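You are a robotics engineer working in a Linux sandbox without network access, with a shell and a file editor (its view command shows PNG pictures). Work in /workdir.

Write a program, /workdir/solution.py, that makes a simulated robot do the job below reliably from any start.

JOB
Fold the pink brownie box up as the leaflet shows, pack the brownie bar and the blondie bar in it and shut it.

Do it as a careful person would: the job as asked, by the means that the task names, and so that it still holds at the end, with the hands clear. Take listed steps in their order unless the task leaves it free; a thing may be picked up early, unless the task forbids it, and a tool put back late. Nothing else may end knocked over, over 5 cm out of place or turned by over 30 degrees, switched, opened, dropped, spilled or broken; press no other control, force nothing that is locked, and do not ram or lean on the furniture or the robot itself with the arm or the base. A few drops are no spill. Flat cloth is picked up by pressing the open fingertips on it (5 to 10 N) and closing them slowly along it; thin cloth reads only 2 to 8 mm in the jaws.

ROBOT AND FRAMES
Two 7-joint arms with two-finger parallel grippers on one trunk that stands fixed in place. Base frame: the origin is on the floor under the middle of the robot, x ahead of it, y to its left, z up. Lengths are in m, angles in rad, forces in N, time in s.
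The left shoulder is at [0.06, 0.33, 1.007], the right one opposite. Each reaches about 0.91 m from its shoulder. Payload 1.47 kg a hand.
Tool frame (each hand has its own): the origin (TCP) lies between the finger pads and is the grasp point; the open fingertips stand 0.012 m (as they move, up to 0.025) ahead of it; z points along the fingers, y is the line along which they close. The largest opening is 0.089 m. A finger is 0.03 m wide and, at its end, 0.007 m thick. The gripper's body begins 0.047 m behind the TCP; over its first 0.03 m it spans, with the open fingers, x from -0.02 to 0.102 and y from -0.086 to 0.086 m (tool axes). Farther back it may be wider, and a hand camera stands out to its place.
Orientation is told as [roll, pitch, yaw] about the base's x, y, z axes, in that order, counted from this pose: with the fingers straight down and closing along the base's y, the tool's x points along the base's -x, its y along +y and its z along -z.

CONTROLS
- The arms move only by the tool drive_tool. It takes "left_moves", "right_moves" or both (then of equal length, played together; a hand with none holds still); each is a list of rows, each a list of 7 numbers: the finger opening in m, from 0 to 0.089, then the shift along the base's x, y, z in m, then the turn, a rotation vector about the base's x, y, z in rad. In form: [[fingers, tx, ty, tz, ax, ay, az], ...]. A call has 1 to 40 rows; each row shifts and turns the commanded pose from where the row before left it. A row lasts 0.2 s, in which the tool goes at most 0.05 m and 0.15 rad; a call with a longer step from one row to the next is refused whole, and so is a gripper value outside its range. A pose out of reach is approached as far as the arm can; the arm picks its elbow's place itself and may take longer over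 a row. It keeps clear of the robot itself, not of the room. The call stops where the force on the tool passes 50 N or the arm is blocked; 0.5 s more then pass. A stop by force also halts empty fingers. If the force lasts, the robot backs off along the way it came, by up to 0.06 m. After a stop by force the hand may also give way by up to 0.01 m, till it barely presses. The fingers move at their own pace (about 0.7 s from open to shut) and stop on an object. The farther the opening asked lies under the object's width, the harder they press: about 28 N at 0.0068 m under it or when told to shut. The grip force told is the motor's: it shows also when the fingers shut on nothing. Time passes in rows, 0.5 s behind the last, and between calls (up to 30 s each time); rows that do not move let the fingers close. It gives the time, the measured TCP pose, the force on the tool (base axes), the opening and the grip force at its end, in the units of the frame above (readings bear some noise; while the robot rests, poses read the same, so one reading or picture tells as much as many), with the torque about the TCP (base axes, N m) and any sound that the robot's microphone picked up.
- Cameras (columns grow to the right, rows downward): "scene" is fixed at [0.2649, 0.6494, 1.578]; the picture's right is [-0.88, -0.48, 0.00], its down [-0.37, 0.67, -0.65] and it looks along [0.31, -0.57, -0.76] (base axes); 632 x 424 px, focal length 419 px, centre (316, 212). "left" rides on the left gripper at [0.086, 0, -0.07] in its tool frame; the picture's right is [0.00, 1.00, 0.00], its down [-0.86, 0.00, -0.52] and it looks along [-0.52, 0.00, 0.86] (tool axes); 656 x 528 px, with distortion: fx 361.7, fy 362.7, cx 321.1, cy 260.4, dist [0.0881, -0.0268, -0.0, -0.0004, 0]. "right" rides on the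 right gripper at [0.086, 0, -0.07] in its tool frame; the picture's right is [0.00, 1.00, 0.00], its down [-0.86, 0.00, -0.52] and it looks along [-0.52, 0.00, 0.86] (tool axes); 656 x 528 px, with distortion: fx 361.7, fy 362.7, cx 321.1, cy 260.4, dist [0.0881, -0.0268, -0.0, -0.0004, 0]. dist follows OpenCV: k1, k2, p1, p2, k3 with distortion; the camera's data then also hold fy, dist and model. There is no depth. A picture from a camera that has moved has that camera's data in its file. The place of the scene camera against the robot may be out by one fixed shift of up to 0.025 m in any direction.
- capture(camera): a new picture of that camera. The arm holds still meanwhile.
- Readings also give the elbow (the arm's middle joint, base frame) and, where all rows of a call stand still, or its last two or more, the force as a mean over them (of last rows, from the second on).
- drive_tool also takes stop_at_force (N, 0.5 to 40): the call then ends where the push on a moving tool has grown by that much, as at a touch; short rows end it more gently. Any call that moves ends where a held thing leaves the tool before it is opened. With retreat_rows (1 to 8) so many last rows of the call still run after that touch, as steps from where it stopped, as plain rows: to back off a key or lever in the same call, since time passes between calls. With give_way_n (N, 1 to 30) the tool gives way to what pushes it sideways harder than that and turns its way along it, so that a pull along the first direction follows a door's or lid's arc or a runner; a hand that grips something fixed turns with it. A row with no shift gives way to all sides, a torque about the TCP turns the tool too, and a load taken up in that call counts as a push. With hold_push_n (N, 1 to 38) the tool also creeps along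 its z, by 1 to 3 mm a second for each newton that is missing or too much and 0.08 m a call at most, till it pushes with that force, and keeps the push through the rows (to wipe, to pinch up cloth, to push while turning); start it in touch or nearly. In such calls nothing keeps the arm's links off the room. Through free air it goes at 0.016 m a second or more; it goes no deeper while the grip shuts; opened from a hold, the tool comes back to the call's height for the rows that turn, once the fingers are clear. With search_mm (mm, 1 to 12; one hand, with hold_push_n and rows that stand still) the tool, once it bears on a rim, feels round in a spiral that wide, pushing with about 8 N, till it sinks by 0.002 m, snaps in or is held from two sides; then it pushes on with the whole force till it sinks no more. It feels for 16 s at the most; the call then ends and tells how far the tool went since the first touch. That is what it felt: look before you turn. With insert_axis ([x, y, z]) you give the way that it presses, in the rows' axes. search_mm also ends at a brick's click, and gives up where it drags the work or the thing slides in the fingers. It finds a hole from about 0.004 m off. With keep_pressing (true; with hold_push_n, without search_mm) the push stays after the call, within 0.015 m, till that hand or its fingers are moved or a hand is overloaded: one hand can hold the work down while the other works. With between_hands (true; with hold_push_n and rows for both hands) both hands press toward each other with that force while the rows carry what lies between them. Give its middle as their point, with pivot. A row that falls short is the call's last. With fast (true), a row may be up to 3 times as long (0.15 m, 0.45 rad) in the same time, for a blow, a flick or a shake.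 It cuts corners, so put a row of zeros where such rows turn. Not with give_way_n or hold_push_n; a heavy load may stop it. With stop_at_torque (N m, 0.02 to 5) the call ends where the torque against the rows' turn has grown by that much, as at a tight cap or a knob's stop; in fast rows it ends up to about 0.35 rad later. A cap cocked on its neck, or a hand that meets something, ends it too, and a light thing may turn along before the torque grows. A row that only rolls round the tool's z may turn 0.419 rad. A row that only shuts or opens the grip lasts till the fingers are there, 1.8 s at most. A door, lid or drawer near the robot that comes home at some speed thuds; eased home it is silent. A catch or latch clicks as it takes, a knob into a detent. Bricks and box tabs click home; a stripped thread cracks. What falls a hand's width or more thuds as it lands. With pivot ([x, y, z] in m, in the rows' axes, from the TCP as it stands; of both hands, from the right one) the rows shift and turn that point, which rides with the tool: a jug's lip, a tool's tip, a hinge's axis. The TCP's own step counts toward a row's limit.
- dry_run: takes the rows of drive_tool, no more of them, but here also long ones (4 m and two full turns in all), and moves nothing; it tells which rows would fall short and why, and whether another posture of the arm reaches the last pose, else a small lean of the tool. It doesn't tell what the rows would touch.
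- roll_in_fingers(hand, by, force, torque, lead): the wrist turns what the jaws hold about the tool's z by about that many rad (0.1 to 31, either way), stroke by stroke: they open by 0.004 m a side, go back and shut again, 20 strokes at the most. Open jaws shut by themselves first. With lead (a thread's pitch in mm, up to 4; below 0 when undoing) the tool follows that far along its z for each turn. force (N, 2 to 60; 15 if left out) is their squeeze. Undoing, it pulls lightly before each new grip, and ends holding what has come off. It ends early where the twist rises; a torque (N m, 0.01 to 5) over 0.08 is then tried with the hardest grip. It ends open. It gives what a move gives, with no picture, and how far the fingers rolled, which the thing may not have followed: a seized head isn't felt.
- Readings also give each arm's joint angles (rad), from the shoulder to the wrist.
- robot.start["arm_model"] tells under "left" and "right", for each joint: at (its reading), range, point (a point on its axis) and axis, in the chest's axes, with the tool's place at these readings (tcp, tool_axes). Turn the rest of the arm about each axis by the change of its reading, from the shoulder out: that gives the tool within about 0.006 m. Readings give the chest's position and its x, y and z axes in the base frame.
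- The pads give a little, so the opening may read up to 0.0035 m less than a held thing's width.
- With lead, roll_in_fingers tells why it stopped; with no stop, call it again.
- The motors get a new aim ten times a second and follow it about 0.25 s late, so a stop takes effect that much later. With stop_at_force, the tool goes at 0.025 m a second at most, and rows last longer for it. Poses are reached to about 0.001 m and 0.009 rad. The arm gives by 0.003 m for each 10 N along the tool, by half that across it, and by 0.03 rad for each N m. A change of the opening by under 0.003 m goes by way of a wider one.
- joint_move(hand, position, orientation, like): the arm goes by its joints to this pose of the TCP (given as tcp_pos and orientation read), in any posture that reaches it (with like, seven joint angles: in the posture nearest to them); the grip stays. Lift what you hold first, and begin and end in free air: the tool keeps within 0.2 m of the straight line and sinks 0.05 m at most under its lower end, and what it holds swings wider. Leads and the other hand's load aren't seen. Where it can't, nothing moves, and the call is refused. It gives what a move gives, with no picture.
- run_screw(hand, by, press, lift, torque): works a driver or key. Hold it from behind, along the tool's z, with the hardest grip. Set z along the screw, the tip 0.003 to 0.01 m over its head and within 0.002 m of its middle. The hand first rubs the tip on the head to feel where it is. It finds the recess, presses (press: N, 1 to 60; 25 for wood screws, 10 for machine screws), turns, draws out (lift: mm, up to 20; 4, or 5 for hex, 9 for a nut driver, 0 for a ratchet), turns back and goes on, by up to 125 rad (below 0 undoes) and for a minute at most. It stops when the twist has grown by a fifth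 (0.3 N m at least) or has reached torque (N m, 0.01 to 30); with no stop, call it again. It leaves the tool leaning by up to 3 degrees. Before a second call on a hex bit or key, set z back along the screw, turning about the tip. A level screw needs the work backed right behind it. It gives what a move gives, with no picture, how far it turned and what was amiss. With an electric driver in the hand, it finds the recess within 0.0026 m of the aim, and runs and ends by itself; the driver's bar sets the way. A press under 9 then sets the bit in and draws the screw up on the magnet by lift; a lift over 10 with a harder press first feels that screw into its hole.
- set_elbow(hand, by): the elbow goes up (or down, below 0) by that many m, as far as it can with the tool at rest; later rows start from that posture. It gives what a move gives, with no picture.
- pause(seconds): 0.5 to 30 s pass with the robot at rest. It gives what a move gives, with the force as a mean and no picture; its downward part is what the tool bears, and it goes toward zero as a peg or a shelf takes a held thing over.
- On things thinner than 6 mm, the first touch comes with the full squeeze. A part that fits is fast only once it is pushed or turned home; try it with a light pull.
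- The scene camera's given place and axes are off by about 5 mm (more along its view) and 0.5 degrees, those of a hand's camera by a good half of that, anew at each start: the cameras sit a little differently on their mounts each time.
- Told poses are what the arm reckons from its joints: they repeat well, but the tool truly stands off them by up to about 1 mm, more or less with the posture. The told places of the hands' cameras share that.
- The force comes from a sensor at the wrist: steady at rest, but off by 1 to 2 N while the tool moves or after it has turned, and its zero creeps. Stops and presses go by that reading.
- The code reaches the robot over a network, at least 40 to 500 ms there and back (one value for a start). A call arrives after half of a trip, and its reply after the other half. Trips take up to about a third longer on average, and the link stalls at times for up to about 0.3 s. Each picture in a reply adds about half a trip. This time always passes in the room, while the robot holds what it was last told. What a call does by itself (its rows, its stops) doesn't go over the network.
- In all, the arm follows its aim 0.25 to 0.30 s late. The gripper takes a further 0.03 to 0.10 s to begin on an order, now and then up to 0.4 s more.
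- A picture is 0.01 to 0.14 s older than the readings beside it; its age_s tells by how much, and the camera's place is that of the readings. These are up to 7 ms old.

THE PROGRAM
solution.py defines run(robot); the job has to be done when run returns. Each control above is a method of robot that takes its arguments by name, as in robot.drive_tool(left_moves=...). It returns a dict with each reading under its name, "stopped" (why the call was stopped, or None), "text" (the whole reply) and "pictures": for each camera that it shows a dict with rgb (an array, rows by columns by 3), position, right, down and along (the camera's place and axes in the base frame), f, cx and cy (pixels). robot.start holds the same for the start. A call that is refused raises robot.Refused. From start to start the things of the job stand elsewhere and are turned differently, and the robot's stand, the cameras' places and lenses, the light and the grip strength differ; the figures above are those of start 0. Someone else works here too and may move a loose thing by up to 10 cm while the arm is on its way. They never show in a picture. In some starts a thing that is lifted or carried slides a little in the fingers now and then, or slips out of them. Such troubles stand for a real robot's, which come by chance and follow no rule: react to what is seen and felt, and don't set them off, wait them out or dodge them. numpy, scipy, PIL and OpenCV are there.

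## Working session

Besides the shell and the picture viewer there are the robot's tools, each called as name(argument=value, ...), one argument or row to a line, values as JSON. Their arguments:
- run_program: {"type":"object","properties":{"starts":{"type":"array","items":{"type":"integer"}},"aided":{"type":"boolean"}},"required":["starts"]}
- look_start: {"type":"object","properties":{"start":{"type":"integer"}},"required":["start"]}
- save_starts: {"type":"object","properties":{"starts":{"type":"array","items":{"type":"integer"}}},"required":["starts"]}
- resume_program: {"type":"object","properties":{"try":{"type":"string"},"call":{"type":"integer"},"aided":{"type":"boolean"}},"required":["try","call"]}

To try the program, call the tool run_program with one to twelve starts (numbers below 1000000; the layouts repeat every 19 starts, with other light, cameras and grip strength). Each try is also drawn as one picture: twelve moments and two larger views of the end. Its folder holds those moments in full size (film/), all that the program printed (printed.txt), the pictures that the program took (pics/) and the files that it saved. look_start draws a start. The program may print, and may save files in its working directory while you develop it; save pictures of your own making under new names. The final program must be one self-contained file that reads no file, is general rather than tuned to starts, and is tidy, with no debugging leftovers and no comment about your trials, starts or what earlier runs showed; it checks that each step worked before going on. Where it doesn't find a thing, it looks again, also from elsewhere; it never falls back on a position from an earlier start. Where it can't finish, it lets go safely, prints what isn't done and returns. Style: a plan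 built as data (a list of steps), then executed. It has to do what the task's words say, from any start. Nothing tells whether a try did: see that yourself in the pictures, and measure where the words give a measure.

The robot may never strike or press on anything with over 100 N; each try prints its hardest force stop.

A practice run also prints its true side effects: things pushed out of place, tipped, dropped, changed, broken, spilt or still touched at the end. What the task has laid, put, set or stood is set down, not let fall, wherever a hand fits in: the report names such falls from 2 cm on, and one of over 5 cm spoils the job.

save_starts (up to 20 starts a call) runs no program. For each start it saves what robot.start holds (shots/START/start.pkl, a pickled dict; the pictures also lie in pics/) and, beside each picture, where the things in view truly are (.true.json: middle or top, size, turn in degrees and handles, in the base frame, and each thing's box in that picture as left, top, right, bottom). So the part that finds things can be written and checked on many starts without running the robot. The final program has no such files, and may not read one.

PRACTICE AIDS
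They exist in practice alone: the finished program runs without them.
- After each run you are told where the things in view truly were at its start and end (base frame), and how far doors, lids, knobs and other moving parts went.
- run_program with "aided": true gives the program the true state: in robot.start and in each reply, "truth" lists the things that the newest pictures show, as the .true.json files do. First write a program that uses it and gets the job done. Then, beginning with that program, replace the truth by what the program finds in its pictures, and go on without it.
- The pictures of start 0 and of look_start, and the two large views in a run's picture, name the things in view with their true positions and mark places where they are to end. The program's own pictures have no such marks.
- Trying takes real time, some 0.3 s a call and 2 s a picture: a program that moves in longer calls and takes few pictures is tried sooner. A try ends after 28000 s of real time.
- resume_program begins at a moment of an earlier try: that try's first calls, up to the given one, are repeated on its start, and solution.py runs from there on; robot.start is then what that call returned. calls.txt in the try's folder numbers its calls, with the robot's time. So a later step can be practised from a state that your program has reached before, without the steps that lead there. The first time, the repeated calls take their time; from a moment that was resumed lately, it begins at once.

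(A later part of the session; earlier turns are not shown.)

run_program(
  starts=[96,98,120,121,122,125,137,138,142,145,146,147],
)

```text
start 96: the program ran to its end; ended at 509 s after 273 calls; force stops 0; side effects: none; picture: runs/091_start96/film.png
truly, at the start (base frame, m): pink brownie box middle [0.504, 0.201, 0.785], turned -23.0 degrees; brownie bar middle [0.59, -0.158, 0.8], turned 91.0 degrees; pink brownie box inside top [0.504, 0.203, 0.787], turned -23.0 degrees; blondie bar middle [0.5, -0.159, 0.8], turned 91.0 degrees; pink brownie box left side middle [0.411, 0.24, 0.785], turned to -0.0 degrees (shut 90.0, open 0.0); pink brownie box left back ear middle [0.452, 0.337, 0.785], turned to 0.0 degrees (shut 90.0, open 0.0); pink brownie box left front ear middle [0.369, 0.141, 0.785], turned to -0.0 degrees (shut 90.0, open 0.0); pink brownie box back wall middle [0.544, 0.299, 0.785], turned to -0.0 degrees (shut 90.0, open 0.0); pink brownie box front wall middle [0.463, 0.104, 0.785], turned to -0.0 degrees (shut 90.0, open 0.0); pink brownie box wall top middle [0.452, 0.078, 0.785], turned to -0.0 degrees (shut 90.0, open 0.0); pink brownie box left lid wing middle [0.501, 0.429, 0.785], turned to 0.0 degrees (shut 90.0, open 0.0); serving slab middle [0.545, -0.159, 0.787], turned 91.0 degrees; pink brownie box inner wall middle [0.442, 0.053, 0.785], turned to 0.0 degrees (shut 90.0, open 0.0); pink brownie box right side middle [0.596, 0.162, 0.785], turned to -0.0 degrees (shut 90.0, open 0.0); pink brownie box lid middle [0.583, 0.391, 0.785], turned to 0.0 degrees (shut 90.0, open 0.0); pink brownie box right back ear middle [0.637, 0.259, 0.785], turned to 0.0 degrees (shut 90.0, open 0.0)
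truly, at the end (base frame, m): pink brownie box middle [0.496, 0.095, 0.785], turned -3.0 degrees; pink brownie box inside top [0.496, 0.097, 0.787], turned -3.0 degrees; pink brownie box wall top middle [0.492, 0.017, 0.833], turned to 87.8 degrees (shut 90.0, open 0.0); pink brownie box front wall middle [0.491, 0.013, 0.809], turned to 89.4 degrees (shut 90.0, open 0.0); pink brownie box inner wall middle [0.492, 0.021, 0.81], turned to 91.3 degrees (shut 90.0, open 0.0); pink brownie box left front ear middle [0.444, 0.019, 0.809], turned to 89.6 degrees (shut 90.0, open 0.0); pink brownie box lid flap middle [0.492, 0.024, 0.81], turned to 90.3 degrees (shut 90.0, open 0.0); pink brownie box lid middle [0.496, 0.1, 0.831], turned to 90.7 degrees (shut 90.0, open 0.0); pink brownie box left lid wing middle [0.423, 0.101, 0.813], turned to 87.7 degrees (shut 90.0, open 0.0); pink brownie box left side middle [0.419, 0.099, 0.809], turned to 89.3 degrees (shut 90.0, open 0.0); pink brownie box right lid wing middle [0.569, 0.093, 0.813], turned to 87.7 degrees (shut 90.0, open 0.0); pink brownie box right side middle [0.573, 0.091, 0.809], turned to 89.3 degrees (shut 90.0, open 0.0); pink brownie box back wall middle [0.5, 0.176, 0.809], turned to 90.6 degrees (shut 90.0, open 0.0); serving slab middle [0.545, -0.159, 0.787], turned 91.0 degrees; leaflet middle [0.841, 0.051, 0.916], turned -105.0 degrees
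truly, parts that move: pink brownie box left side turns from 90 (shut) to 0 (open) degrees: -0 at the start, -0 to 135 on the way, 89.3 at the end; pink brownie box left back ear turns from 90 (shut) to 0 (open) degrees: 0 at the start, -1.4 to 159.5 on the way, 91 at the end; pink brownie box left front ear turns from 90 (shut) to 0 (open) degrees: -0 at the start, -1.4 to 156.9 on the way, 89.6 at the end; pink brownie box back wall turns from 90 (shut) to 0 (open) degrees: -0 at the start, -0.1 to 90.6 on the way, 90.6 at the end; pink brownie box front wall turns from 90 (shut) to 0 (open) degrees: -0 at the start, -0 to 90.5 on the way, 89.4 at the end; pink brownie box wall top turns from 90 (shut) to 0 (open) degrees: -0 at the start, -0 to 98.1 on the way, 87.8 at the end; pink brownie box left lid wing turns from 90 (shut) to 0 (open) degrees: 0 at the start, 0 to 106.4 on the way, 87.7 at the end; pink brownie box inner wall turns from 90 (shut) to 0 (open) degrees: 0 at the start, 0 to 110.5 on the way, 91.3 at the end
done

start 98: the program ran to its end; ended at 522 s after 280 calls; force stops 0; side effects: none; picture: runs/091_start98/film.png
truly, at the start (base frame, m): pink brownie box middle [0.606, 0.125, 0.785], turned -25.0 degrees; brownie bar middle [0.682, -0.148, 0.8], turned 123.0 degrees; pink brownie box inside top [0.607, 0.126, 0.787], turned -25.0 degrees; blondie bar middle [0.607, -0.197, 0.8], turned 123.0 degrees; pink brownie box left side middle [0.515, 0.167, 0.785], turned to -0.0 degrees (shut 90.0, open 0.0); pink brownie box left front ear middle [0.47, 0.07, 0.785], turned to -0.0 degrees (shut 90.0, open 0.0); pink brownie box left back ear middle [0.559, 0.263, 0.785], turned to 0.0 degrees (shut 90.0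, open 0.0); pink brownie box front wall middle [0.562, 0.029, 0.785], turned to -0.0 degrees (shut 90.0, open 0.0); pink brownie box wall top middle [0.55, 0.004, 0.785], turned to -0.0 degrees (shut 90.0, open 0.0); pink brownie box inner wall middle [0.539, -0.02, 0.785], turned to 0.0 degrees (shut 90.0, open 0.0); pink brownie box back wall middle [0.651, 0.221, 0.785], turned to -0.0 degrees (shut 90.0, open 0.0); pink brownie box right side middle [0.698, 0.083, 0.785], turned to -0.0 degrees (shut 90.0, open 0.0); pink brownie box right front ear middle [0.652, -0.015, 0.785], turned to -0.0 degrees (shut 90.0, open 0.0); pink brownie box left lid wing middle [0.612, 0.353, 0.785], turned to 0.0 degrees (shut 90.0, open 0.0); pink brownie box lid middle [0.693, 0.312, 0.785], turned to 0.0 degrees (shut 90.0, open 0.0); pink brownie box right back ear middle [0.742, 0.178, 0.785], turned to 0.0 degrees (shut 90.0, open 0.0)
truly, at the end (base frame, m): pink brownie box middle [0.496, 0.093, 0.785], turned -3.0 degrees; pink brownie box inside top [0.496, 0.094, 0.787], turned -3.0 degrees; pink brownie box wall top middle [0.492, 0.014, 0.833], turned to 88.5 degrees (shut 90.0, open 0.0); pink brownie box front wall middle [0.492, 0.011, 0.809], turned to 89.4 degrees (shut 90.0, open 0.0); pink brownie box inner wall middle [0.493, 0.018, 0.81], turned to 90.6 degrees (shut 90.0, open 0.0); pink brownie box lid flap middle [0.493, 0.021, 0.81], turned to 89.8 degrees (shut 90.0, open 0.0); pink brownie box left front ear middle [0.445, 0.016, 0.809], turned to 89.6 degrees (shut 90.0, open 0.0); pink brownie box lid middle [0.496, 0.097, 0.832], turned to 90.6 degrees (shut 90.0, open 0.0); pink brownie box left lid wing middle [0.423, 0.097, 0.813], turned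 to 87.7 degrees (shut 90.0, open 0.0); pink brownie box left side middle [0.419, 0.096, 0.809], turned to 89.3 degrees (shut 90.0, open 0.0); pink brownie box right lid wing middle [0.569, 0.091, 0.813], turned to 87.7 degrees (shut 90.0, open 0.0); pink brownie box right side middle [0.573, 0.089, 0.809], turned to 89.3 degrees (shut 90.0, open 0.0); pink brownie box back wall middle [0.499, 0.174, 0.809], turned to 90.6 degrees (shut 90.0, open 0.0); serving slab middle [0.644, -0.173, 0.787], turned 123.0 degrees
truly, parts that move: pink brownie box left side turns from 90 (shut) to 0 (open) degrees: -0 at the start, -0 to 134.4 on the way, 89.3 at the end; pink brownie box left front ear turns from 90 (shut) to 0 (open) degrees: -0 at the start, -0.4 to 160.9 on the way, 89.6 at the end; pink brownie box left back ear turns from 90 (shut) to 0 (open) degrees: 0 at the start, -0.4 to 160.7 on the way, 91.6 at the end; pink brownie box front wall turns from 90 (shut) to 0 (open) degrees: -0 at the start, -0 to 90.6 on the way, 89.4 at the end; pink brownie box wall top turns from 90 (shut) to 0 (open) degrees: -0 at the start, -0 to 98.2 on the way, 88.5 at the end; pink brownie box inner wall turns from 90 (shut) to 0 (open) degrees: 0 at the start, 0 to 107.4 on the way, 90.6 at the end; pink brownie box back wall turns from 90 (shut) to 0 (open) degrees: -0 at the start, -0.1 to 90.6 on the way, 90.6 at the end; pink brownie box right side turns from 90 (shut) to 0 (open) degrees: -0 at the start, -0 to 134.9 on the way, 89.3 at the end
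done

start 120: the program ran to its end; ended at 563 s after 286 calls; force stops 0; side effects: none; picture: runs/091_start120/film.png
truly, at the start (base frame, m): pink brownie box middle [0.65, 0.122, 0.785], turned 11.0 degrees; brownie bar middle [0.602, -0.159, 0.8], turned -93.0 degrees; pink brownie box inside top [0.649, 0.124, 0.787], turned 11.0 degrees; blondie bar middle [0.692, -0.163, 0.8], turned -93.0 degrees; pink brownie box left back ear middle [0.531, 0.206, 0.785], turned to 0.0 degrees (shut 90.0, open 0.0); pink brownie box left side middle [0.551, 0.103, 0.785], turned to -0.0 degrees (shut 90.0, open 0.0); pink brownie box left lid wing middle [0.52, 0.31, 0.785], turned to 0.0 degrees (shut 90.0, open 0.0); pink brownie box back wall middle [0.629, 0.226, 0.785], turned to -0.0 degrees (shut 90.0, open 0.0); serving slab middle [0.647, -0.161, 0.787], turned -93.0 degrees; pink brownie box lid middle [0.61, 0.325, 0.785], turned to 0.0 degrees (shut 90.0, open 0.0); pink brownie box left front ear middle [0.572, -0.003, 0.785], turned to -0.0 degrees (shut 90.0, open 0.0); pink brownie box lid flap middle [0.591, 0.419, 0.785], turned to 0.0 degrees (shut 90.0, open 0.0); pink brownie box front wall middle [0.67, 0.018, 0.785], turned to -0.0 degrees (shut 90.0, open 0.0); pink brownie box inner wall middle [0.68, -0.035, 0.785], turned to 0.0 degrees (shut 90.0, open 0.0); pink brownie box right back ear middle [0.728, 0.245, 0.785], turned to 0.0 degrees (shut 90.0, open 0.0); pink brownie box wall top middle [0.675, -0.009, 0.785], turned to -0.0 degrees (shut 90.0, open 0.0)
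truly, at the end (base frame, m): pink brownie box middle [0.493, 0.092, 0.785], turned -3.0 degrees; pink brownie box inside top [0.493, 0.094, 0.787], turned -3.0 degrees; pink brownie box wall top middle [0.488, 0.014, 0.833], turned to 90.0 degrees (shut 90.0, open 0.0); pink brownie box front wall middle [0.488, 0.01, 0.809], turned to 89.4 degrees (shut 90.0, open 0.0); pink brownie box lid flap middle [0.489, 0.021, 0.811], turned to 89.8 degrees (shut 90.0, open 0.0); pink brownie box inner wall middle [0.489, 0.018, 0.809], turned to 89.2 degrees (shut 90.0, open 0.0); pink brownie box left front ear middle [0.441, 0.017, 0.809], turned to 89.6 degrees (shut 90.0, open 0.0); pink brownie box lid middle [0.493, 0.097, 0.832], turned to 90.6 degrees (shut 90.0, open 0.0); pink brownie box left lid wing middle [0.421, 0.098, 0.813], turned to 87.7 degrees (shut 90.0, open 0.0); pink brownie box left side middle [0.416, 0.097, 0.809], turned to 89.2 degrees (shut 90.0, open 0.0); pink brownie box right lid wing middle [0.566, 0.09, 0.813], turned to 87.7 degrees (shut 90.0, open 0.0); pink brownie box right side middle [0.57, 0.088, 0.809], turned to 89.3 degrees (shut 90.0, open 0.0); pink brownie box back wall middle [0.498, 0.173, 0.809], turned to 90.5 degrees (shut 90.0, open 0.0); serving slab middle [0.647, -0.161, 0.787], turned -93.0 degrees
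truly, parts that move: pink brownie box left back ear turns from 90 (shut) to 0 (open) degrees: 0 at the start, -2 to 158 on the way, 90.1 at the end; pink brownie box left side turns from 90 (shut) to 0 (open) degrees: -0 at the start, -0 to 135.4 on the way, 89.2 at the end; pink brownie box left lid wing turns from 90 (shut) to 0 (open) degrees: 0 at the start, 0 to 105.9 on the way, 87.7 at the end; pink brownie box back wall turns from 90 (shut) to 0 (open) degrees: -0 at the start, -0.1 to 90.5 on the way, 90.5 at the end; pink brownie box lid turns from 90 (shut) to 0 (open) degrees: 0 at the start, -0.9 to 90.6 on the way, 90.6 at the end; pink brownie box left front ear turns from 90 (shut) to 0 (open) degrees: -0 at the start, -2 to 159.7 on the way, 89.6 at the end; pink brownie box lid flap turns from 90 (shut) to 0 (open) degrees: 0 at the start, 0 to 153.5 on the way, 89.8 at the end; pink brownie box front wall turns from 90 (shut) to 0 (open) degrees: -0 at the start, -0 to 90.6 on the way, 89.4 at the end
done

start 121: the program ran to its end; ended at 520 s after 271 calls; force stops 0; side effects: none; picture: runs/091_start121/film.png
truly, at the start (base frame, m): pink brownie box middle [0.491, 0.127, 0.785], turned -8.0 degrees; brownie bar middle [0.466, -0.186, 0.8], turned 94.0 degrees; pink brownie box inside top [0.492, 0.129, 0.787], turned -8.0 degrees; blondie bar middle [0.376, -0.192, 0.8], turned 94.0 degrees; pink brownie box left back ear middle [0.406, 0.245, 0.785], turned to 0.0 degrees (shut 90.0, open 0.0); pink brownie box left side middle [0.392, 0.14, 0.785], turned to -0.0 degrees (shut 90.0, open 0.0); pink brownie box back wall middle [0.506, 0.232, 0.785], turned to -0.0 degrees (shut 90.0, open 0.0); pink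 brownie box left lid wing middle [0.43, 0.346, 0.785], turned to 0.0 degrees (shut 90.0, open 0.0); pink brownie box lid middle [0.519, 0.331, 0.785], turned to 0.0 degrees (shut 90.0, open 0.0); pink brownie box left front ear middle [0.377, 0.034, 0.785], turned to -0.0 degrees (shut 90.0, open 0.0); serving slab middle [0.421, -0.189, 0.787], turned 94.0 degrees; pink brownie box front wall middle [0.477, 0.022, 0.785], turned to -0.0 degrees (shut 90.0, open 0.0); pink brownie box right back ear middle [0.605, 0.218, 0.785], turned to 0.0 degrees (shut 90.0, open 0.0); pink brownie box right side middle [0.591, 0.113, 0.785], turned to -0.0 degrees (shut 90.0, open 0.0); pink brownie box wall top middle [0.474, -0.005, 0.785], turned to -0.0 degrees (shut 90.0, open 0.0); pink brownie box inner wall middle [0.47, -0.032, 0.785], turned to 0.0 degrees (shut 90.0, open 0.0)
truly, at the end (base frame, m): pink brownie box middle [0.473, 0.096, 0.785], turned -3.0 degrees; pink brownie box inside top [0.473, 0.097, 0.787], turned -3.0 degrees; pink brownie box wall top middle [0.469, 0.017, 0.833], turned to 92.5 degrees (shut 90.0, open 0.0); pink brownie box front wall middle [0.468, 0.014, 0.809], turned to 89.4 degrees (shut 90.0, open 0.0); pink brownie box lid flap middle [0.469, 0.024, 0.81], turned to 89.6 degrees (shut 90.0, open 0.0); pink brownie box inner wall middle [0.469, 0.021, 0.809], turned to 86.7 degrees (shut 90.0, open 0.0); pink brownie box left front ear middle [0.421, 0.02, 0.809], turned to 89.6 degrees (shut 90.0, open 0.0); pink brownie box lid middle [0.473, 0.1, 0.831], turned to 90.7 degrees (shut 90.0, open 0.0); pink brownie box left lid wing middle [0.4, 0.101, 0.813], turned to 87.7 degrees (shut 90.0, open 0.0); pink brownie box left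 side middle [0.396, 0.1, 0.809], turned to 89.5 degrees (shut 90.0, open 0.0); pink brownie box right lid wing middle [0.545, 0.094, 0.813], turned to 87.7 degrees (shut 90.0, open 0.0); pink brownie box right side middle [0.549, 0.092, 0.809], turned to 89.4 degrees (shut 90.0, open 0.0); pink brownie box back wall middle [0.477, 0.177, 0.809], turned to 90.5 degrees (shut 90.0, open 0.0); serving slab middle [0.421, -0.189, 0.787], turned 94.0 degrees; leaflet middle [0.758, 0.061, 0.916], turned -101.0 degrees
truly, parts that move: pink brownie box left back ear turns from 90 (shut) to 0 (open) degrees: 0 at the start, -1.6 to 157.5 on the way, 90.1 at the end; pink brownie box left side turns from 90 (shut) to 0 (open) degrees: -0 at the start, -0 to 135.1 on the way, 89.5 at the end; pink brownie box back wall turns from 90 (shut) to 0 (open) degrees: -0 at the start, -0.1 to 90.5 on the way, 90.5 at the end; pink brownie box left lid wing turns from 90 (shut) to 0 (open) degrees: 0 at the start, 0 to 106.3 on the way, 87.7 at the end; pink brownie box lid turns from 90 (shut) to 0 (open) degrees: 0 at the start, -0.9 to 90.7 on the way, 90.7 at the end; pink brownie box left front ear turns from 90 (shut) to 0 (open) degrees: -0 at the start, -1.7 to 159.1 on the way, 89.6 at the end; pink brownie box front wall turns from 90 (shut) to 0 (open) degrees: -0 at the start, -0 to 90.6 on the way, 89.4 at the end; pink brownie box right back ear turns from 90 (shut) to 0 (open) degrees: 0 at the start, 0 to 163.6 on the way, 93.4 at the end
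done

start 122: the program ran to its end; ended at 476 s after 262 calls; force stops 0; side effects: none; picture: runs/091_start122/film.png
truly, at the start (base frame, m): pink brownie box middle [0.483, 0.143, 0.785], turned 6.0 degrees; brownie bar middle [0.514, -0.141, 0.8], turned -82.0 degrees; pink brownie box inside top [0.483, 0.145, 0.787], turned 6.0 degrees; blondie bar middle [0.603, -0.129, 0.8], turned -82.0 degrees; pink brownie box left back ear middle [0.372, 0.237, 0.785], turned to 0.0 degrees (shut 90.0, open 0.0); pink brownie box back wall middle [0.471, 0.249, 0.785], turned to -0.0 degrees (shut 90.0, open 0.0); pink brownie box left side middle [0.383, 0.132, 0.785], turned to -0.0 degrees (shut 90.0, open 0.0); serving slab middle [0.559, -0.135, 0.787], turned -82.0 degrees; pink brownie box left lid wing middle [0.37, 0.341, 0.785], turned to 0.0 degrees (shut 90.0, open 0.0); pink brownie box inner wall middle [0.501, -0.016, 0.785], turned to 0.0 degrees (shut 90.0, open 0.0); pink brownie box lid middle [0.46, 0.348, 0.785], turned to 0.0 degrees (shut 90.0, open 0.0); pink brownie box wall top middle [0.498, 0.011, 0.785], turned to -0.0 degrees (shut 90.0, open 0.0); pink brownie box left front ear middle [0.396, 0.025, 0.785], turned to -0.0 degrees (shut 90.0, open 0.0); pink brownie box right back ear middle [0.571, 0.259, 0.785], turned to 0.0 degrees (shut 90.0, open 0.0); pink brownie box front wall middle [0.495, 0.038, 0.785], turned to -0.0 degrees (shut 90.0, open 0.0); pink brownie box right side middle [0.583, 0.155, 0.785], turned to -0.0 degrees (shut 90.0, open 0.0)
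truly, at the end (base frame, m): pink brownie box middle [0.497, 0.093, 0.785], turned -3.0 degrees; pink brownie box inside top [0.497, 0.095, 0.787], turned -3.0 degrees; pink brownie box wall top middle [0.492, 0.015, 0.833], turned to 90.2 degrees (shut 90.0, open 0.0); pink brownie box front wall middle [0.492, 0.012, 0.809], turned to 89.4 degrees (shut 90.0, open 0.0); pink brownie box left front ear middle [0.445, 0.018, 0.809], turned to 89.6 degrees (shut 90.0, open 0.0); pink brownie box lid flap middle [0.493, 0.022, 0.811], turned to 90.4 degrees (shut 90.0, open 0.0); pink brownie box inner wall middle [0.493, 0.019, 0.809], turned to 88.9 degrees (shut 90.0, open 0.0); pink brownie box lid middle [0.497, 0.098, 0.832], turned to 90.4 degrees (shut 90.0, open 0.0); pink brownie box left lid wing middle [0.424, 0.099, 0.813], turned to 87.7 degrees (shut 90.0, open 0.0); pink brownie box left side middle [0.42, 0.098, 0.809], turned to 89.3 degrees (shut 90.0, open 0.0); pink brownie box right lid wing middle [0.57, 0.091, 0.813], turned to 87.7 degrees (shut 90.0, open 0.0); pink brownie box right side middle [0.573, 0.089, 0.809], turned to 89.3 degrees (shut 90.0, open 0.0); serving slab middle [0.559, -0.135, 0.787], turned -82.0 degrees; pink brownie box back wall middle [0.501, 0.175, 0.809], turned to 90.6 degrees (shut 90.0, open 0.0); leaflet middle [0.845, 0.156, 0.916], turned -79.0 degrees
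truly, parts that move: pink brownie box left back ear turns from 90 (shut) to 0 (open) degrees: 0 at the start, -0.4 to 160.9 on the way, 91.8 at the end; pink brownie box back wall turns from 90 (shut) to 0 (open) degrees: -0 at the start, -0.1 to 90.6 on the way, 90.6 at the end; pink brownie box left side turns from 90 (shut) to 0 (open) degrees: -0 at the start, -0 to 134.4 on the way, 89.3 at the end; pink brownie box left lid wing turns from 90 (shut) to 0 (open) degrees: 0 at the start, 0 to 106.3 on the way, 87.7 at the end; pink brownie box inner wall turns from 90 (shut) to 0 (open) degrees: 0 at the start, 0 to 110.3 on the way, 88.9 at the end; pink brownie box lid turns from 90 (shut) to 0 (open) degrees: 0 at the start, -1 to 90.4 on the way, 90.4 at the end; pink brownie box wall top turns from 90 (shut) to 0 (open) degrees: -0 at the start, -0 to 98.3 on the way, 90.2 at the end; pink brownie box left front ear turns from 90 (shut) to 0 (open) degrees: -0 at the start, -0.4 to 157.8 on the way, 89.6 at the end
done

start 125: the program ran to its end; ended at 508 s after 273 calls; force stops 0; side effects: none; picture: runs/091_start125/film.png
truly, at the start (base frame, m): pink brownie box middle [0.599, 0.259, 0.785], turned -35.0 degrees; brownie bar middle [0.722, -0.091, 0.8], turned 114.0 degrees; pink brownie box inside top [0.6, 0.26, 0.787], turned -35.0 degrees; blondie bar middle [0.64, -0.128, 0.8], turned 114.0 degrees; pink brownie box left front ear middle [0.455, 0.229, 0.785], turned to -0.0 degrees (shut 90.0, open 0.0); pink brownie box left side middle [0.517, 0.317, 0.785], turned to -0.0 degrees (shut 90.0, open 0.0); pink brownie box wall top middle [0.523, 0.15, 0.785], turned to -0.0 degrees (shut 90.0, open 0.0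); pink brownie box front wall middle [0.539, 0.172, 0.785], turned to -0.0 degrees (shut 90.0, open 0.0); pink brownie box inner wall middle [0.507, 0.128, 0.785], turned to 0.0 degrees (shut 90.0, open 0.0); pink brownie box left back ear middle [0.577, 0.403, 0.785], turned to 0.0 degrees (shut 90.0, open 0.0); pink brownie box right front ear middle [0.62, 0.113, 0.785], turned to -0.0 degrees (shut 90.0, open 0.0); pink brownie box back wall middle [0.66, 0.346, 0.785], turned to -0.0 degrees (shut 90.0, open 0.0); pink brownie box right side middle [0.682, 0.201, 0.785], turned to -0.0 degrees (shut 90.0, open 0.0)
truly, at the end (base frame, m): pink brownie box middle [0.494, 0.087, 0.785], turned -4.0 degrees; pink brownie box inside top [0.494, 0.088, 0.787], turned -4.0 degrees; pink brownie box wall top middle [0.488, 0.008, 0.833], turned to 88.4 degrees (shut 90.0, open 0.0); pink brownie box front wall middle [0.488, 0.005, 0.809], turned to 89.4 degrees (shut 90.0, open 0.0); pink brownie box lid flap middle [0.489, 0.015, 0.811], turned to 90.1 degrees (shut 90.0, open 0.0); pink brownie box left front ear middle [0.441, 0.011, 0.809], turned to 89.6 degrees (shut 90.0, open 0.0); pink brownie box inner wall middle [0.489, 0.012, 0.81], turned to 90.7 degrees (shut 90.0, open 0.0); pink brownie box lid middle [0.494, 0.091, 0.832], turned to 90.3 degrees (shut 90.0, open 0.0); pink brownie box left lid wing middle [0.421, 0.093, 0.813], turned to 87.7 degrees (shut 90.0, open 0.0); pink brownie box left side middle [0.417, 0.092, 0.809], turned to 89.2 degrees (shut 90.0, open 0.0); pink brownie box right lid wing middle [0.566, 0.083, 0.813], turned to 87.7 degrees (shut 90.0, open 0.0); pink brownie box right side middle [0.57, 0.082, 0.809], turned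 to 89.2 degrees (shut 90.0, open 0.0); pink brownie box back wall middle [0.499, 0.168, 0.809], turned to 90.6 degrees (shut 90.0, open 0.0); serving slab middle [0.681, -0.109, 0.787], turned 114.0 degrees
truly, parts that move: pink brownie box left front ear turns from 90 (shut) to 0 (open) degrees: -0 at the start, -0.6 to 161.7 on the way, 89.6 at the end; pink brownie box left side turns from 90 (shut) to 0 (open) degrees: -0 at the start, -0 to 134.5 on the way, 89.2 at the end; pink brownie box wall top turns from 90 (shut) to 0 (open) degrees: -0 at the start, -0 to 98.1 on the way, 88.4 at the end; pink brownie box front wall turns from 90 (shut) to 0 (open) degrees: -0 at the start, -0.1 to 90.6 on the way, 89.4 at the end; pink brownie box inner wall turns from 90 (shut) to 0 (open) degrees: 0 at the start, 0 to 107.6 on the way, 90.7 at the end; pink brownie box left back ear turns from 90 (shut) to 0 (open) degrees: 0 at the start, -0.6 to 160.5 on the way, 91.4 at the end; pink brownie box right front ear turns from 90 (shut) to 0 (open) degrees: -0 at the start, -1.9 to 158.6 on the way, 89.6 at the end; pink brownie box back wall turns from 90 (shut) to 0 (open) degrees: -0 at the start, -0.1 to 90.6 on the way, 90.6 at the end
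done

start 137: the program ran to its end; ended at 628 s after 288 calls; force stops 0; side effects: none; picture: runs/091_start137/film.png
truly, at the start (base frame, m): pink brownie box middle [0.489, 0.17, 0.785], turned 35.0 degrees; brownie bar middle [0.477, -0.096, 0.8], turned -85.0 degrees; pink brownie box inside top [0.488, 0.171, 0.787], turned 35.0 degrees; blondie bar middle [0.567, -0.088, 0.8], turned -85.0 degrees; pink brownie box back wall middle [0.429, 0.256, 0.785], turned to -0.0 degrees (shut 90.0, open 0.0); pink brownie box right back ear middle [0.511, 0.313, 0.785], turned to 0.0 degrees (shut 90.0, open 0.0); pink brownie box lid middle [0.371, 0.339, 0.785], turned to -0.0 degrees (shut 90.0, open 0.0); pink brownie box left back ear middle [0.346, 0.198, 0.785], turned to 0.0 degrees (shut 90.0, open 0.0); pink brownie box right lid wing middle [0.443, 0.393, 0.785], turned to 0.0 degrees (shut 90.0, open 0.0); pink brownie box right side middle [0.572, 0.227, 0.785], turned to -0.0 degrees (shut 90.0, open 0.0); pink brownie box left lid wing middle [0.295, 0.289, 0.785], turned to 0.0 degrees (shut 90.0, open 0.0); pink brownie box left side middle [0.407, 0.112, 0.785], turned to 0.0 degrees (shut 90.0, open 0.0); serving slab middle [0.522, -0.092, 0.787], turned -85.0 degrees; pink brownie box lid flap middle [0.316, 0.417, 0.785], turned to 0.0 degrees (shut 90.0, open 0.0); pink brownie box front wall middle [0.55, 0.083, 0.785], turned to -0.0 degrees (shut 90.0, open 0.0); pink brownie box right front ear middle [0.633, 0.139, 0.785], turned to -0.0 degrees (shut 90.0, open 0.0)
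truly, at the end (base frame, m): pink brownie box middle [0.496, 0.095, 0.785], turned -2.0 degrees; pink brownie box inside top [0.496, 0.096, 0.787], turned -2.0 degrees; pink brownie box wall top middle [0.493, 0.016, 0.833], turned to 87.0 degrees (shut 90.0, open 0.0); pink brownie box front wall middle [0.493, 0.013, 0.809], turned to 89.4 degrees (shut 90.0, open 0.0); pink brownie box left front ear middle [0.445, 0.018, 0.809], turned to 89.6 degrees (shut 90.0, open 0.0); pink brownie box inner wall middle [0.493, 0.02, 0.81], turned to 92.1 degrees (shut 90.0, open 0.0); pink brownie box lid flap middle [0.493, 0.023, 0.81], turned to 90.3 degrees (shut 90.0, open 0.0); pink brownie box lid middle [0.496, 0.099, 0.831], turned to 90.9 degrees (shut 90.0, open 0.0); serving slab middle [0.522, -0.092, 0.787], turned -85.0 degrees; pink brownie box left lid wing middle [0.423, 0.099, 0.813], turned to 87.7 degrees (shut 90.0, open 0.0); pink brownie box left side middle [0.419, 0.097, 0.809], turned to 89.3 degrees (shut 90.0, open 0.0); pink brownie box right lid wing middle [0.569, 0.094, 0.813], turned to 87.7 degrees (shut 90.0, open 0.0); pink brownie box right side middle [0.573, 0.092, 0.809], turned to 89.3 degrees (shut 90.0, open 0.0); pink brownie box back wall middle [0.499, 0.176, 0.809], turned to 90.6 degrees (shut 90.0, open 0.0); leaflet middle [0.887, 0.039, 0.916], turned -94.0 degrees
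truly, parts that move: pink brownie box back wall turns from 90 (shut) to 0 (open) degrees: -0 at the start, -0.1 to 90.6 on the way, 90.6 at the end; pink brownie box right back ear turns from 90 (shut) to 0 (open) degrees: 0 at the start, -1.5 to 160 on the way, 91.3 at the end; pink brownie box lid turns from 90 (shut) to 0 (open) degrees: -0 at the start, -0.9 to 90.9 on the way, 90.9 at the end; pink brownie box left back ear turns from 90 (shut) to 0 (open) degrees: 0 at the start, 0 to 160 on the way, 91.7 at the end; pink brownie box right lid wing turns from 90 (shut) to 0 (open) degrees: 0 at the start, 0 to 106.8 on the way, 87.7 at the end; pink brownie box right side turns from 90 (shut) to 0 (open) degrees: -0 at the start, -0 to 135.1 on the way, 89.3 at the end; pink brownie box left lid wing turns from 90 (shut) to 0 (open) degrees: 0 at the start, 0 to 105.3 on the way, 87.7 at the end; pink brownie box left side turns from 90 (shut) to 0 (open) degrees: 0 at the start, 0 to 133.3 on the way, 89.3 at the end
done

start 138: the program ran to its end; ended at 603 s after 269 calls; force stops 0; side effects: bake brownie broken; picture: runs/091_start138/film.png
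truly, at the start (base frame, m): pink brownie box middle [0.471, 0.205, 0.785], turned 3.0 degrees; brownie bar middle [0.664, -0.125, 0.8], turned 72.0 degrees; pink brownie box inside top [0.471, 0.207, 0.787], turned 3.0 degrees; blondie bar middle [0.579, -0.098, 0.8], turned 72.0 degrees; pink brownie box left side middle [0.371, 0.201, 0.785], turned to 0.0 degrees (shut 90.0, open 0.0); pink brownie box left front ear middle [0.376, 0.093, 0.785], turned to -0.0 degrees (shut 90.0, open 0.0); pink brownie box front wall middle [0.476, 0.1, 0.785], turned to -0.0 degrees (shut 90.0, open 0.0); pink brownie box left back ear middle [0.366, 0.306, 0.785], turned to 0.0 degrees (shut 90.0, open 0.0); pink brownie box wall top middle [0.478, 0.072, 0.785], turned to -0.0 degrees (shut 90.0, open 0.0); pink brownie box inner wall middle [0.479, 0.045, 0.785], turned to 0.0 degrees (shut 90.0, open 0.0); pink brownie box back wall middle [0.467, 0.311, 0.785], turned to -0.0 degrees (shut 90.0, open 0.0); pink brownie box right side middle [0.572, 0.21, 0.785], turned to -0.0 degrees (shut 90.0, open 0.0); pink brownie box right front ear middle [0.577, 0.103, 0.785], turned to -0.0 degrees (shut 90.0, open 0.0); pink brownie box left lid wing middle [0.372, 0.41, 0.785], turned to 0.0 degrees (shut 90.0, open 0.0); pink brownie box right back ear middle [0.567, 0.315, 0.785], turned to 0.0 degrees (shut 90.0, open 0.0); pink brownie box lid middle [0.462, 0.411, 0.785], turned to 0.0 degrees (shut 90.0, open 0.0)
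truly, at the end (base frame, m): pink brownie box middle [0.495, 0.097, 0.785], turned -1.0 degrees; pink brownie box inside top [0.495, 0.099, 0.787], turned -1.0 degrees; pink brownie box wall top middle [0.493, 0.018, 0.833], turned to 88.9 degrees (shut 90.0, open 0.0); pink brownie box front wall middle [0.493, 0.015, 0.809], turned to 89.4 degrees (shut 90.0, open 0.0); pink brownie box lid flap middle [0.493, 0.026, 0.811], turned to 90.6 degrees (shut 90.0, open 0.0); pink brownie box inner wall middle [0.493, 0.022, 0.809], turned to 90.2 degrees (shut 90.0, open 0.0); pink brownie box left front ear middle [0.445, 0.02, 0.809], turned to 89.6 degrees (shut 90.0, open 0.0); pink brownie box lid middle [0.495, 0.101, 0.832], turned to 90.3 degrees (shut 90.0, open 0.0); pink brownie box left lid wing middle [0.422, 0.1, 0.813], turned to 87.7 degrees (shut 90.0, open 0.0); pink brownie box left side middle [0.418, 0.099, 0.809], turned to 89.2 degrees (shut 90.0, open 0.0); pink brownie box right lid wing middle [0.568, 0.097, 0.813], turned to 87.7 degrees (shut 90.0, open 0.0); pink brownie box right side middle [0.572, 0.095, 0.809], turned to 89.3 degrees (shut 90.0, open 0.0); pink brownie box back wall middle [0.497, 0.178, 0.809], turned to 90.6 degrees (shut 90.0, open 0.0); serving slab middle [0.622, -0.112, 0.787], turned 72.0 degrees; leaflet middle [0.879, 0.035, 0.916], turned -94.0 degrees
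truly, parts that move: pink brownie box left side turns from 90 (shut) to 0 (open) degrees: 0 at the start, 0 to 134.1 on the way, 89.2 at the end; pink brownie box left front ear turns from 90 (shut) to 0 (open) degrees: -0 at the start, -0.1 to 158.7 on the way, 89.6 at the end; pink brownie box front wall turns from 90 (shut) to 0 (open) degrees: -0 at the start, -0 to 90.5 on the way, 89.4 at the end; pink brownie box left back ear turns from 90 (shut) to 0 (open) degrees: 0 at the start, -0.1 to 160.7 on the way, 91.8 at the end; pink brownie box wall top turns from 90 (shut) to 0 (open) degrees: -0 at the start, -0 to 97.8 on the way, 88.9 at the end; pink brownie box inner wall turns from 90 (shut) to 0 (open) degrees: 0 at the start, 0 to 111.4 on the way, 90.2 at the end; pink brownie box back wall turns from 90 (shut) to 0 (open) degrees: -0 at the start, -0.1 to 90.6 on the way, 90.6 at the end; pink brownie box right side turns from 90 (shut) to 0 (open) degrees: -0 at the start, -0 to 133.8 on the way, 89.3 at the end
The brownie has given way in the fingers and may be squashed.
done

start 142: the program ran to its end; ended at 552 s after 271 calls; force stops 0; side effects: none; picture: runs/091_start142/film.png
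truly, at the start (base frame, m): pink brownie box middle [0.369, 0.223, 0.785], turned 11.0 degrees; brownie bar middle [0.354, -0.059, 0.8], turned -77.0 degrees; pink brownie box inside top [0.369, 0.225, 0.787], turned 11.0 degrees; blondie bar middle [0.442, -0.039, 0.8], turned -77.0 degrees; serving slab middle [0.398, -0.049, 0.787], turned -77.0 degrees; pink brownie box back wall middle [0.35, 0.327, 0.785], turned to -0.0 degrees (shut 90.0, open 0.0); pink brownie box inner wall middle [0.399, 0.066, 0.785], turned to 0.0 degrees (shut 90.0, open 0.0); pink brownie box right side middle [0.468, 0.242, 0.785], turned to -0.0 degrees (shut 90.0, open 0.0); pink brownie box right back ear middle [0.449, 0.345, 0.785], turned to 0.0 degrees (shut 90.0, open 0.0); pink brownie box left side middle [0.27, 0.205, 0.785], turned to -0.0 degrees (shut 90.0, open 0.0); pink brownie box left back ear middle [0.251, 0.308, 0.785], turned to 0.0 degrees (shut 90.0, open 0.0); pink brownie box wall top middle [0.394, 0.092, 0.785], turned to -0.0 degrees (shut 90.0, open 0.0); pink brownie box lid middle [0.331, 0.426, 0.785], turned to 0.0 degrees (shut 90.0, open 0.0); pink brownie box front wall middle [0.389, 0.119, 0.785], turned to -0.0 degrees (shut 90.0, open 0.0); pink brownie box right lid wing middle [0.42, 0.446, 0.785], turned to 0.0 degrees (shut 90.0, open 0.0); pink brownie box right front ear middle [0.488, 0.136, 0.785], turned to -0.0 degrees (shut 90.0, open 0.0)
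truly, at the end (base frame, m): pink brownie box middle [0.474, 0.148, 0.785], turned -2.0 degrees; pink brownie box inside top [0.474, 0.149, 0.787], turned -2.0 degrees; pink brownie box wall top middle [0.472, 0.069, 0.833], turned to 88.7 degrees (shut 90.0, open 0.0); pink brownie box front wall middle [0.472, 0.066, 0.809], turned to 89.4 degrees (shut 90.0, open 0.0); pink brownie box left front ear middle [0.424, 0.071, 0.809], turned to 89.6 degrees (shut 90.0, open 0.0); pink brownie box lid flap middle [0.472, 0.076, 0.811], turned to 90.8 degrees (shut 90.0, open 0.0); pink brownie box inner wall middle [0.472, 0.073, 0.81], turned to 90.5 degrees (shut 90.0, open 0.0); pink brownie box lid middle [0.474, 0.152, 0.832], turned to 90.5 degrees (shut 90.0, open 0.0); serving slab middle [0.398, -0.049, 0.787], turned -77.0 degrees; pink brownie box left lid wing middle [0.402, 0.152, 0.813], turned to 87.7 degrees (shut 90.0, open 0.0); pink brownie box left side middle [0.397, 0.15, 0.809], turned to 89.2 degrees (shut 90.0, open 0.0); pink brownie box right lid wing middle [0.547, 0.147, 0.813], turned to 87.7 degrees (shut 90.0, open 0.0); pink brownie box right side middle [0.551, 0.145, 0.809], turned to 89.3 degrees (shut 90.0, open 0.0); pink brownie box back wall middle [0.477, 0.229, 0.809], turned to 90.5 degrees (shut 90.0, open 0.0); leaflet middle [0.764, 0.146, 0.916], turned -85.0 degrees
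truly, parts that move: pink brownie box back wall turns from 90 (shut) to 0 (open) degrees: -0 at the start, -0.3 to 90.6 on the way, 90.5 at the end; pink brownie box inner wall turns from 90 (shut) to 0 (open) degrees: 0 at the start, 0 to 109.8 on the way, 90.5 at the end; pink brownie box right side turns from 90 (shut) to 0 (open) degrees: -0 at the start, -0 to 132.6 on the way, 89.3 at the end; pink brownie box right back ear turns from 90 (shut) to 0 (open) degrees: 0 at the start, 0 to 162.9 on the way, 92.4 at the end; pink brownie box left side turns from 90 (shut) to 0 (open) degrees: -0 at the start, -0 to 134.5 on the way, 89.2 at the end; pink brownie box left back ear turns from 90 (shut) to 0 (open) degrees: 0 at the start, -0.7 to 158.1 on the way, 90.1 at the end; pink brownie box wall top turns from 90 (shut) to 0 (open) degrees: -0 at the start, -0 to 98 on the way, 88.7 at the end; pink brownie box lid turns from 90 (shut) to 0 (open) degrees: 0 at the start, -0.9 to 90.5 on the way, 90.5 at the end
done

start 145: the program ran to its end; ended at 537 s after 271 calls; force stops 0; side effects: none; picture: runs/091_start145/film.png
truly, at the start (base frame, m): pink brownie box middle [0.383, 0.038, 0.785], turned -8.0 degrees; brownie bar middle [0.515, -0.253, 0.8], turned 84.0 degrees; pink brownie box inside top [0.383, 0.039, 0.787], turned -8.0 degrees; blondie bar middle [0.425, -0.243, 0.8], turned 84.0 degrees; pink brownie box right side middle [0.483, 0.024, 0.785], turned to -0.0 degrees (shut 90.0, open 0.0); pink brownie box right back ear middle [0.497, 0.128, 0.785], turned to 0.0 degrees (shut 90.0, open 0.0); pink brownie box right front ear middle [0.468, -0.083, 0.785], turned to -0.0 degrees (shut 90.0, open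 0.0); pink brownie box back wall middle [0.398, 0.142, 0.785], turned to -0.0 degrees (shut 90.0, open 0.0); pink brownie box front wall middle [0.368, -0.067, 0.785], turned to -0.0 degrees (shut 90.0, open 0.0); pink brownie box wall top middle [0.365, -0.094, 0.785], turned to -0.0 degrees (shut 90.0, open 0.0); pink brownie box left side middle [0.283, 0.052, 0.785], turned to -0.0 degrees (shut 90.0, open 0.0); pink brownie box inner wall middle [0.361, -0.121, 0.785], turned to 0.0 degrees (shut 90.0, open 0.0); pink brownie box right lid wing middle [0.502, 0.232, 0.785], turned to 0.0 degrees (shut 90.0, open 0.0); pink brownie box left back ear middle [0.298, 0.156, 0.785], turned to 0.0 degrees (shut 90.0, open 0.0); pink brownie box left front ear middle [0.269, -0.055, 0.785], turned to -0.0 degrees (shut 90.0, open 0.0); pink brownie box lid middle [0.412, 0.242, 0.785], turned to 0.0 degrees (shut 90.0, open 0.0)
truly, at the end (base frame, m): pink brownie box middle [0.489, 0.093, 0.785], turned -2.0 degrees; pink brownie box inside top [0.489, 0.095, 0.787], turned -2.0 degrees; pink brownie box wall top middle [0.486, 0.014, 0.833], turned to 87.1 degrees (shut 90.0, open 0.0); pink brownie box front wall middle [0.486, 0.011, 0.809], turned to 89.4 degrees (shut 90.0, open 0.0); pink brownie box left front ear middle [0.439, 0.016, 0.809], turned to 89.6 degrees (shut 90.0, open 0.0); pink brownie box lid flap middle [0.487, 0.022, 0.811], turned to 90.4 degrees (shut 90.0, open 0.0); pink brownie box inner wall middle [0.486, 0.018, 0.81], turned to 92.0 degrees (shut 90.0, open 0.0); pink brownie box lid middle [0.49, 0.097, 0.832], turned to 90.4 degrees (shut 90.0, open 0.0); pink brownie box left lid wing middle [0.417, 0.097, 0.813], turned to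 87.7 degrees (shut 90.0, open 0.0); pink brownie box left side middle [0.413, 0.096, 0.809], turned to 89.2 degrees (shut 90.0, open 0.0); pink brownie box right lid wing middle [0.562, 0.092, 0.813], turned to 87.7 degrees (shut 90.0, open 0.0); pink brownie box right side middle [0.566, 0.09, 0.809], turned to 89.3 degrees (shut 90.0, open 0.0); pink brownie box back wall middle [0.492, 0.174, 0.809], turned to 90.6 degrees (shut 90.0, open 0.0); serving slab middle [0.47, -0.248, 0.787], turned 84.0 degrees; leaflet middle [0.76, -0.084, 0.916], turned -80.0 degrees; bundled apron middle [0.418, 0.652, 0.844], turned -82.0 degrees
truly, parts that move: pink brownie box right side turns from 90 (shut) to 0 (open) degrees: -0 at the start, -0 to 133.6 on the way, 89.3 at the end; pink brownie box right back ear turns from 90 (shut) to 0 (open) degrees: 0 at the start, -0.1 to 162.7 on the way, 92.7 at the end; pink brownie box right front ear turns from 90 (shut) to 0 (open) degrees: -0 at the start, -0.2 to 160.7 on the way, 89.6 at the end; pink brownie box back wall turns from 90 (shut) to 0 (open) degrees: -0 at the start, -0.1 to 90.6 on the way, 90.6 at the end; pink brownie box front wall turns from 90 (shut) to 0 (open) degrees: -0 at the start, -0 to 90.6 on the way, 89.4 at the end; pink brownie box wall top turns from 90 (shut) to 0 (open) degrees: -0 at the start, -0 to 98.3 on the way, 87.1 at the end; pink brownie box left side turns from 90 (shut) to 0 (open) degrees: -0 at the start, -0 to 134.8 on the way, 89.2 at the end; pink brownie box inner wall turns from 90 (shut) to 0 (open) degrees: 0 at the start, 0 to 110 on the way, 92 at the end
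done

start 146: the program ran to its end; ended at 569 s after 272 calls; force stops 0; side effects: none; picture: runs/091_start146/film.png
truly, at the start (base frame, m): pink brownie box middle [0.618, 0.133, 0.785], turned -11.0 degrees; brownie bar middle [0.768, -0.073, 0.8], turned 156.0 degrees; pink brownie box inside top [0.619, 0.135, 0.787], turned -11.0 degrees; blondie bar middle [0.73, -0.155, 0.8], turned 156.0 degrees; pink brownie box left side middle [0.52, 0.153, 0.785], turned to -0.0 degrees (shut 90.0, open 0.0); pink brownie box left front ear middle [0.499, 0.047, 0.785], turned to -0.0 degrees (shut 90.0, open 0.0); pink brownie box left back ear middle [0.54, 0.256, 0.785], turned to 0.0 degrees (shut 90.0, open 0.0); pink brownie box front wall middle [0.598, 0.029, 0.785], turned to -0.0 degrees (shut 90.0, open 0.0); pink brownie box back wall middle [0.639, 0.237, 0.785], turned to -0.0 degrees (shut 90.0, open 0.0); pink brownie box wall top middle [0.593, 0.003, 0.785], turned to -0.0 degrees (shut 90.0, open 0.0); pink brownie box left lid wing middle [0.57, 0.356, 0.785], turned to 0.0 degrees (shut 90.0, open 0.0); pink brownie box inner wall middle [0.587, -0.024, 0.785], turned to 0.0 degrees (shut 90.0, open 0.0); pink brownie box lid middle [0.658, 0.336, 0.785], turned to 0.0 degrees (shut 90.0, open 0.0); pink brownie box right side middle [0.717, 0.114, 0.785], turned to -0.0 degrees (shut 90.0, open 0.0); pink brownie box right front ear middle [0.696, 0.008, 0.785], turned to -0.0 degrees (shut 90.0, open 0.0); pink brownie box right back ear middle [0.737, 0.217, 0.785], turned to 0.0 degrees (shut 90.0, open 0.0)
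truly, at the end (base frame, m): pink brownie box middle [0.54, 0.096, 0.785], turned -2.0 degrees; pink brownie box inside top [0.54, 0.098, 0.787], turned -2.0 degrees; pink brownie box wall top middle [0.537, 0.017, 0.833], turned to 89.6 degrees (shut 90.0, open 0.0); pink brownie box front wall middle [0.537, 0.014, 0.809], turned to 89.4 degrees (shut 90.0, open 0.0); pink brownie box lid flap middle [0.537, 0.024, 0.812], turned to 90.5 degrees (shut 90.0, open 0.0); pink brownie box inner wall middle [0.537, 0.021, 0.809], turned to 89.5 degrees (shut 90.0, open 0.0); pink brownie box left front ear middle [0.489, 0.019, 0.809], turned to 89.6 degrees (shut 90.0, open 0.0); pink brownie box lid middle [0.54, 0.1, 0.832], turned to 90.1 degrees (shut 90.0, open 0.0); pink brownie box left lid wing middle [0.467, 0.1, 0.814], turned to 87.7 degrees (shut 90.0, open 0.0); pink brownie box left side middle [0.463, 0.098, 0.809], turned to 89.2 degrees (shut 90.0, open 0.0); pink brownie box right lid wing middle [0.612, 0.095, 0.814], turned to 87.7 degrees (shut 90.0, open 0.0); pink brownie box right side middle [0.616, 0.093, 0.809], turned to 89.2 degrees (shut 90.0, open 0.0); pink brownie box back wall middle [0.542, 0.177, 0.809], turned to 90.6 degrees (shut 90.0, open 0.0); serving slab middle [0.749, -0.114, 0.787], turned 156.0 degrees
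truly, parts that move: pink brownie box left side turns from 90 (shut) to 0 (open) degrees: -0 at the start, -0 to 134.4 on the way, 89.2 at the end; pink brownie box left front ear turns from 90 (shut) to 0 (open) degrees: -0 at the start, -0.5 to 160.7 on the way, 89.6 at the end; pink brownie box left back ear turns from 90 (shut) to 0 (open) degrees: 0 at the start, -0.4 to 161.9 on the way, 92.5 at the end; pink brownie box front wall turns from 90 (shut) to 0 (open) degrees: -0 at the start, -0 to 90.6 on the way, 89.4 at the end; pink brownie box back wall turns from 90 (shut) to 0 (open) degrees: -0 at the start, -0.1 to 90.6 on the way, 90.6 at the end; pink brownie box wall top turns from 90 (shut) to 0 (open) degrees: -0 at the start, -0 to 98.3 on the way, 89.6 at the end; pink brownie box left lid wing turns from 90 (shut) to 0 (open) degrees: 0 at the start, 0 to 106.5 on the way, 87.7 at the end; pink brownie box inner wall turns from 90 (shut) to 0 (open) degrees: 0 at the start, 0 to 110.8 on the way, 89.5 at the end
done

start 147: the program ran to its end; ended at 594 s after 298 calls; force stops 0; side effects: none; picture: runs/091_start147/film.png
truly, at the start (base frame, m): pink brownie box middle [0.543, 0.181, 0.785], turned 39.0 degrees; brownie bar middle [0.497, -0.11, 0.8], turned -81.0 degrees; pink brownie box inside top [0.542, 0.182, 0.787], turned 39.0 degrees; blondie bar middle [0.586, -0.095, 0.8], turned -81.0 degrees; pink brownie box left back ear middle [0.399, 0.199, 0.785], turned to 0.0 degrees (shut 90.0, open 0.0); pink brownie box left lid wing middle [0.341, 0.286, 0.785], turned to 0.0 degrees (shut 90.0, open 0.0); pink brownie box back wall middle [0.477, 0.263, 0.785], turned to -0.0 degrees (shut 90.0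, open 0.0); pink brownie box lid middle [0.413, 0.341, 0.785], turned to -0.0 degrees (shut 90.0, open 0.0); serving slab middle [0.541, -0.102, 0.787], turned -81.0 degrees; pink brownie box left side middle [0.465, 0.117, 0.785], turned to 0.0 degrees (shut 90.0, open 0.0); pink brownie box left front ear middle [0.533, 0.034, 0.785], turned to -0.0 degrees (shut 90.0, open 0.0); pink brownie box right back ear middle [0.555, 0.326, 0.785], turned to 0.0 degrees (shut 90.0, open 0.0); pink brownie box right lid wing middle [0.481, 0.4, 0.785], turned to 0.0 degrees (shut 90.0, open 0.0); pink brownie box lid flap middle [0.353, 0.415, 0.785], turned to 0.0 degrees (shut 90.0, open 0.0); pink brownie box right side middle [0.621, 0.245, 0.785], turned to -0.0 degrees (shut 90.0, open 0.0); pink brownie box front wall middle [0.61, 0.099, 0.785], turned to -0.0 degrees (shut 90.0, open 0.0)
truly, at the end (base frame, m): pink brownie box middle [0.495, 0.094, 0.785], turned -3.0 degrees; pink brownie box inside top [0.495, 0.096, 0.787], turned -3.0 degrees; pink brownie box wall top middle [0.491, 0.016, 0.833], turned to 88.5 degrees (shut 90.0, open 0.0); pink brownie box front wall middle [0.49, 0.012, 0.809], turned to 89.4 degrees (shut 90.0, open 0.0); pink brownie box lid flap middle [0.491, 0.023, 0.811], turned to 89.8 degrees (shut 90.0, open 0.0); pink brownie box inner wall middle [0.491, 0.019, 0.81], turned to 90.7 degrees (shut 90.0, open 0.0); pink brownie box left front ear middle [0.443, 0.018, 0.809], turned to 89.6 degrees (shut 90.0, open 0.0); pink brownie box lid middle [0.495, 0.099, 0.832], turned to 90.5 degrees (shut 90.0, open 0.0); pink brownie box left lid wing middle [0.422, 0.1, 0.813], turned to 87.7 degrees (shut 90.0, open 0.0); serving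 slab middle [0.541, -0.102, 0.787], turned -81.0 degrees; pink brownie box left side middle [0.418, 0.098, 0.809], turned to 89.2 degrees (shut 90.0, open 0.0); pink brownie box right lid wing middle [0.568, 0.092, 0.813], turned to 87.7 degrees (shut 90.0, open 0.0); pink brownie box right side middle [0.571, 0.09, 0.809], turned to 89.3 degrees (shut 90.0, open 0.0); pink brownie box back wall middle [0.499, 0.175, 0.809], turned to 90.5 degrees (shut 90.0, open 0.0); leaflet middle [0.894, 0.092, 0.916], turned -108.0 degrees
truly, parts that move: pink brownie box left back ear turns from 90 (shut) to 0 (open) degrees: 0 at the start, -2.1 to 156.9 on the way, 90.1 at the end; pink brownie box left lid wing turns from 90 (shut) to 0 (open) degrees: 0 at the start, 0 to 105.4 on the way, 87.7 at the end; pink brownie box back wall turns from 90 (shut) to 0 (open) degrees: -0 at the start, -0.1 to 90.5 on the way, 90.5 at the end; pink brownie box lid turns from 90 (shut) to 0 (open) degrees: -0 at the start, -0.9 to 90.5 on the way, 90.5 at the end; pink brownie box left side turns from 90 (shut) to 0 (open) degrees: 0 at the start, 0 to 135.4 on the way, 89.2 at the end; pink brownie box left front ear turns from 90 (shut) to 0 (open) degrees: -0 at the start, -2.2 to 157.5 on the way, 89.6 at the end; pink brownie box right back ear turns from 90 (shut) to 0 (open) degrees: 0 at the start, 0 to 163.9 on the way, 93.3 at the end; pink brownie box right lid wing turns from 90 (shut) to 0 (open) degrees: 0 at the start, 0 to 106.1 on the way, 87.7 at the end
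done
```

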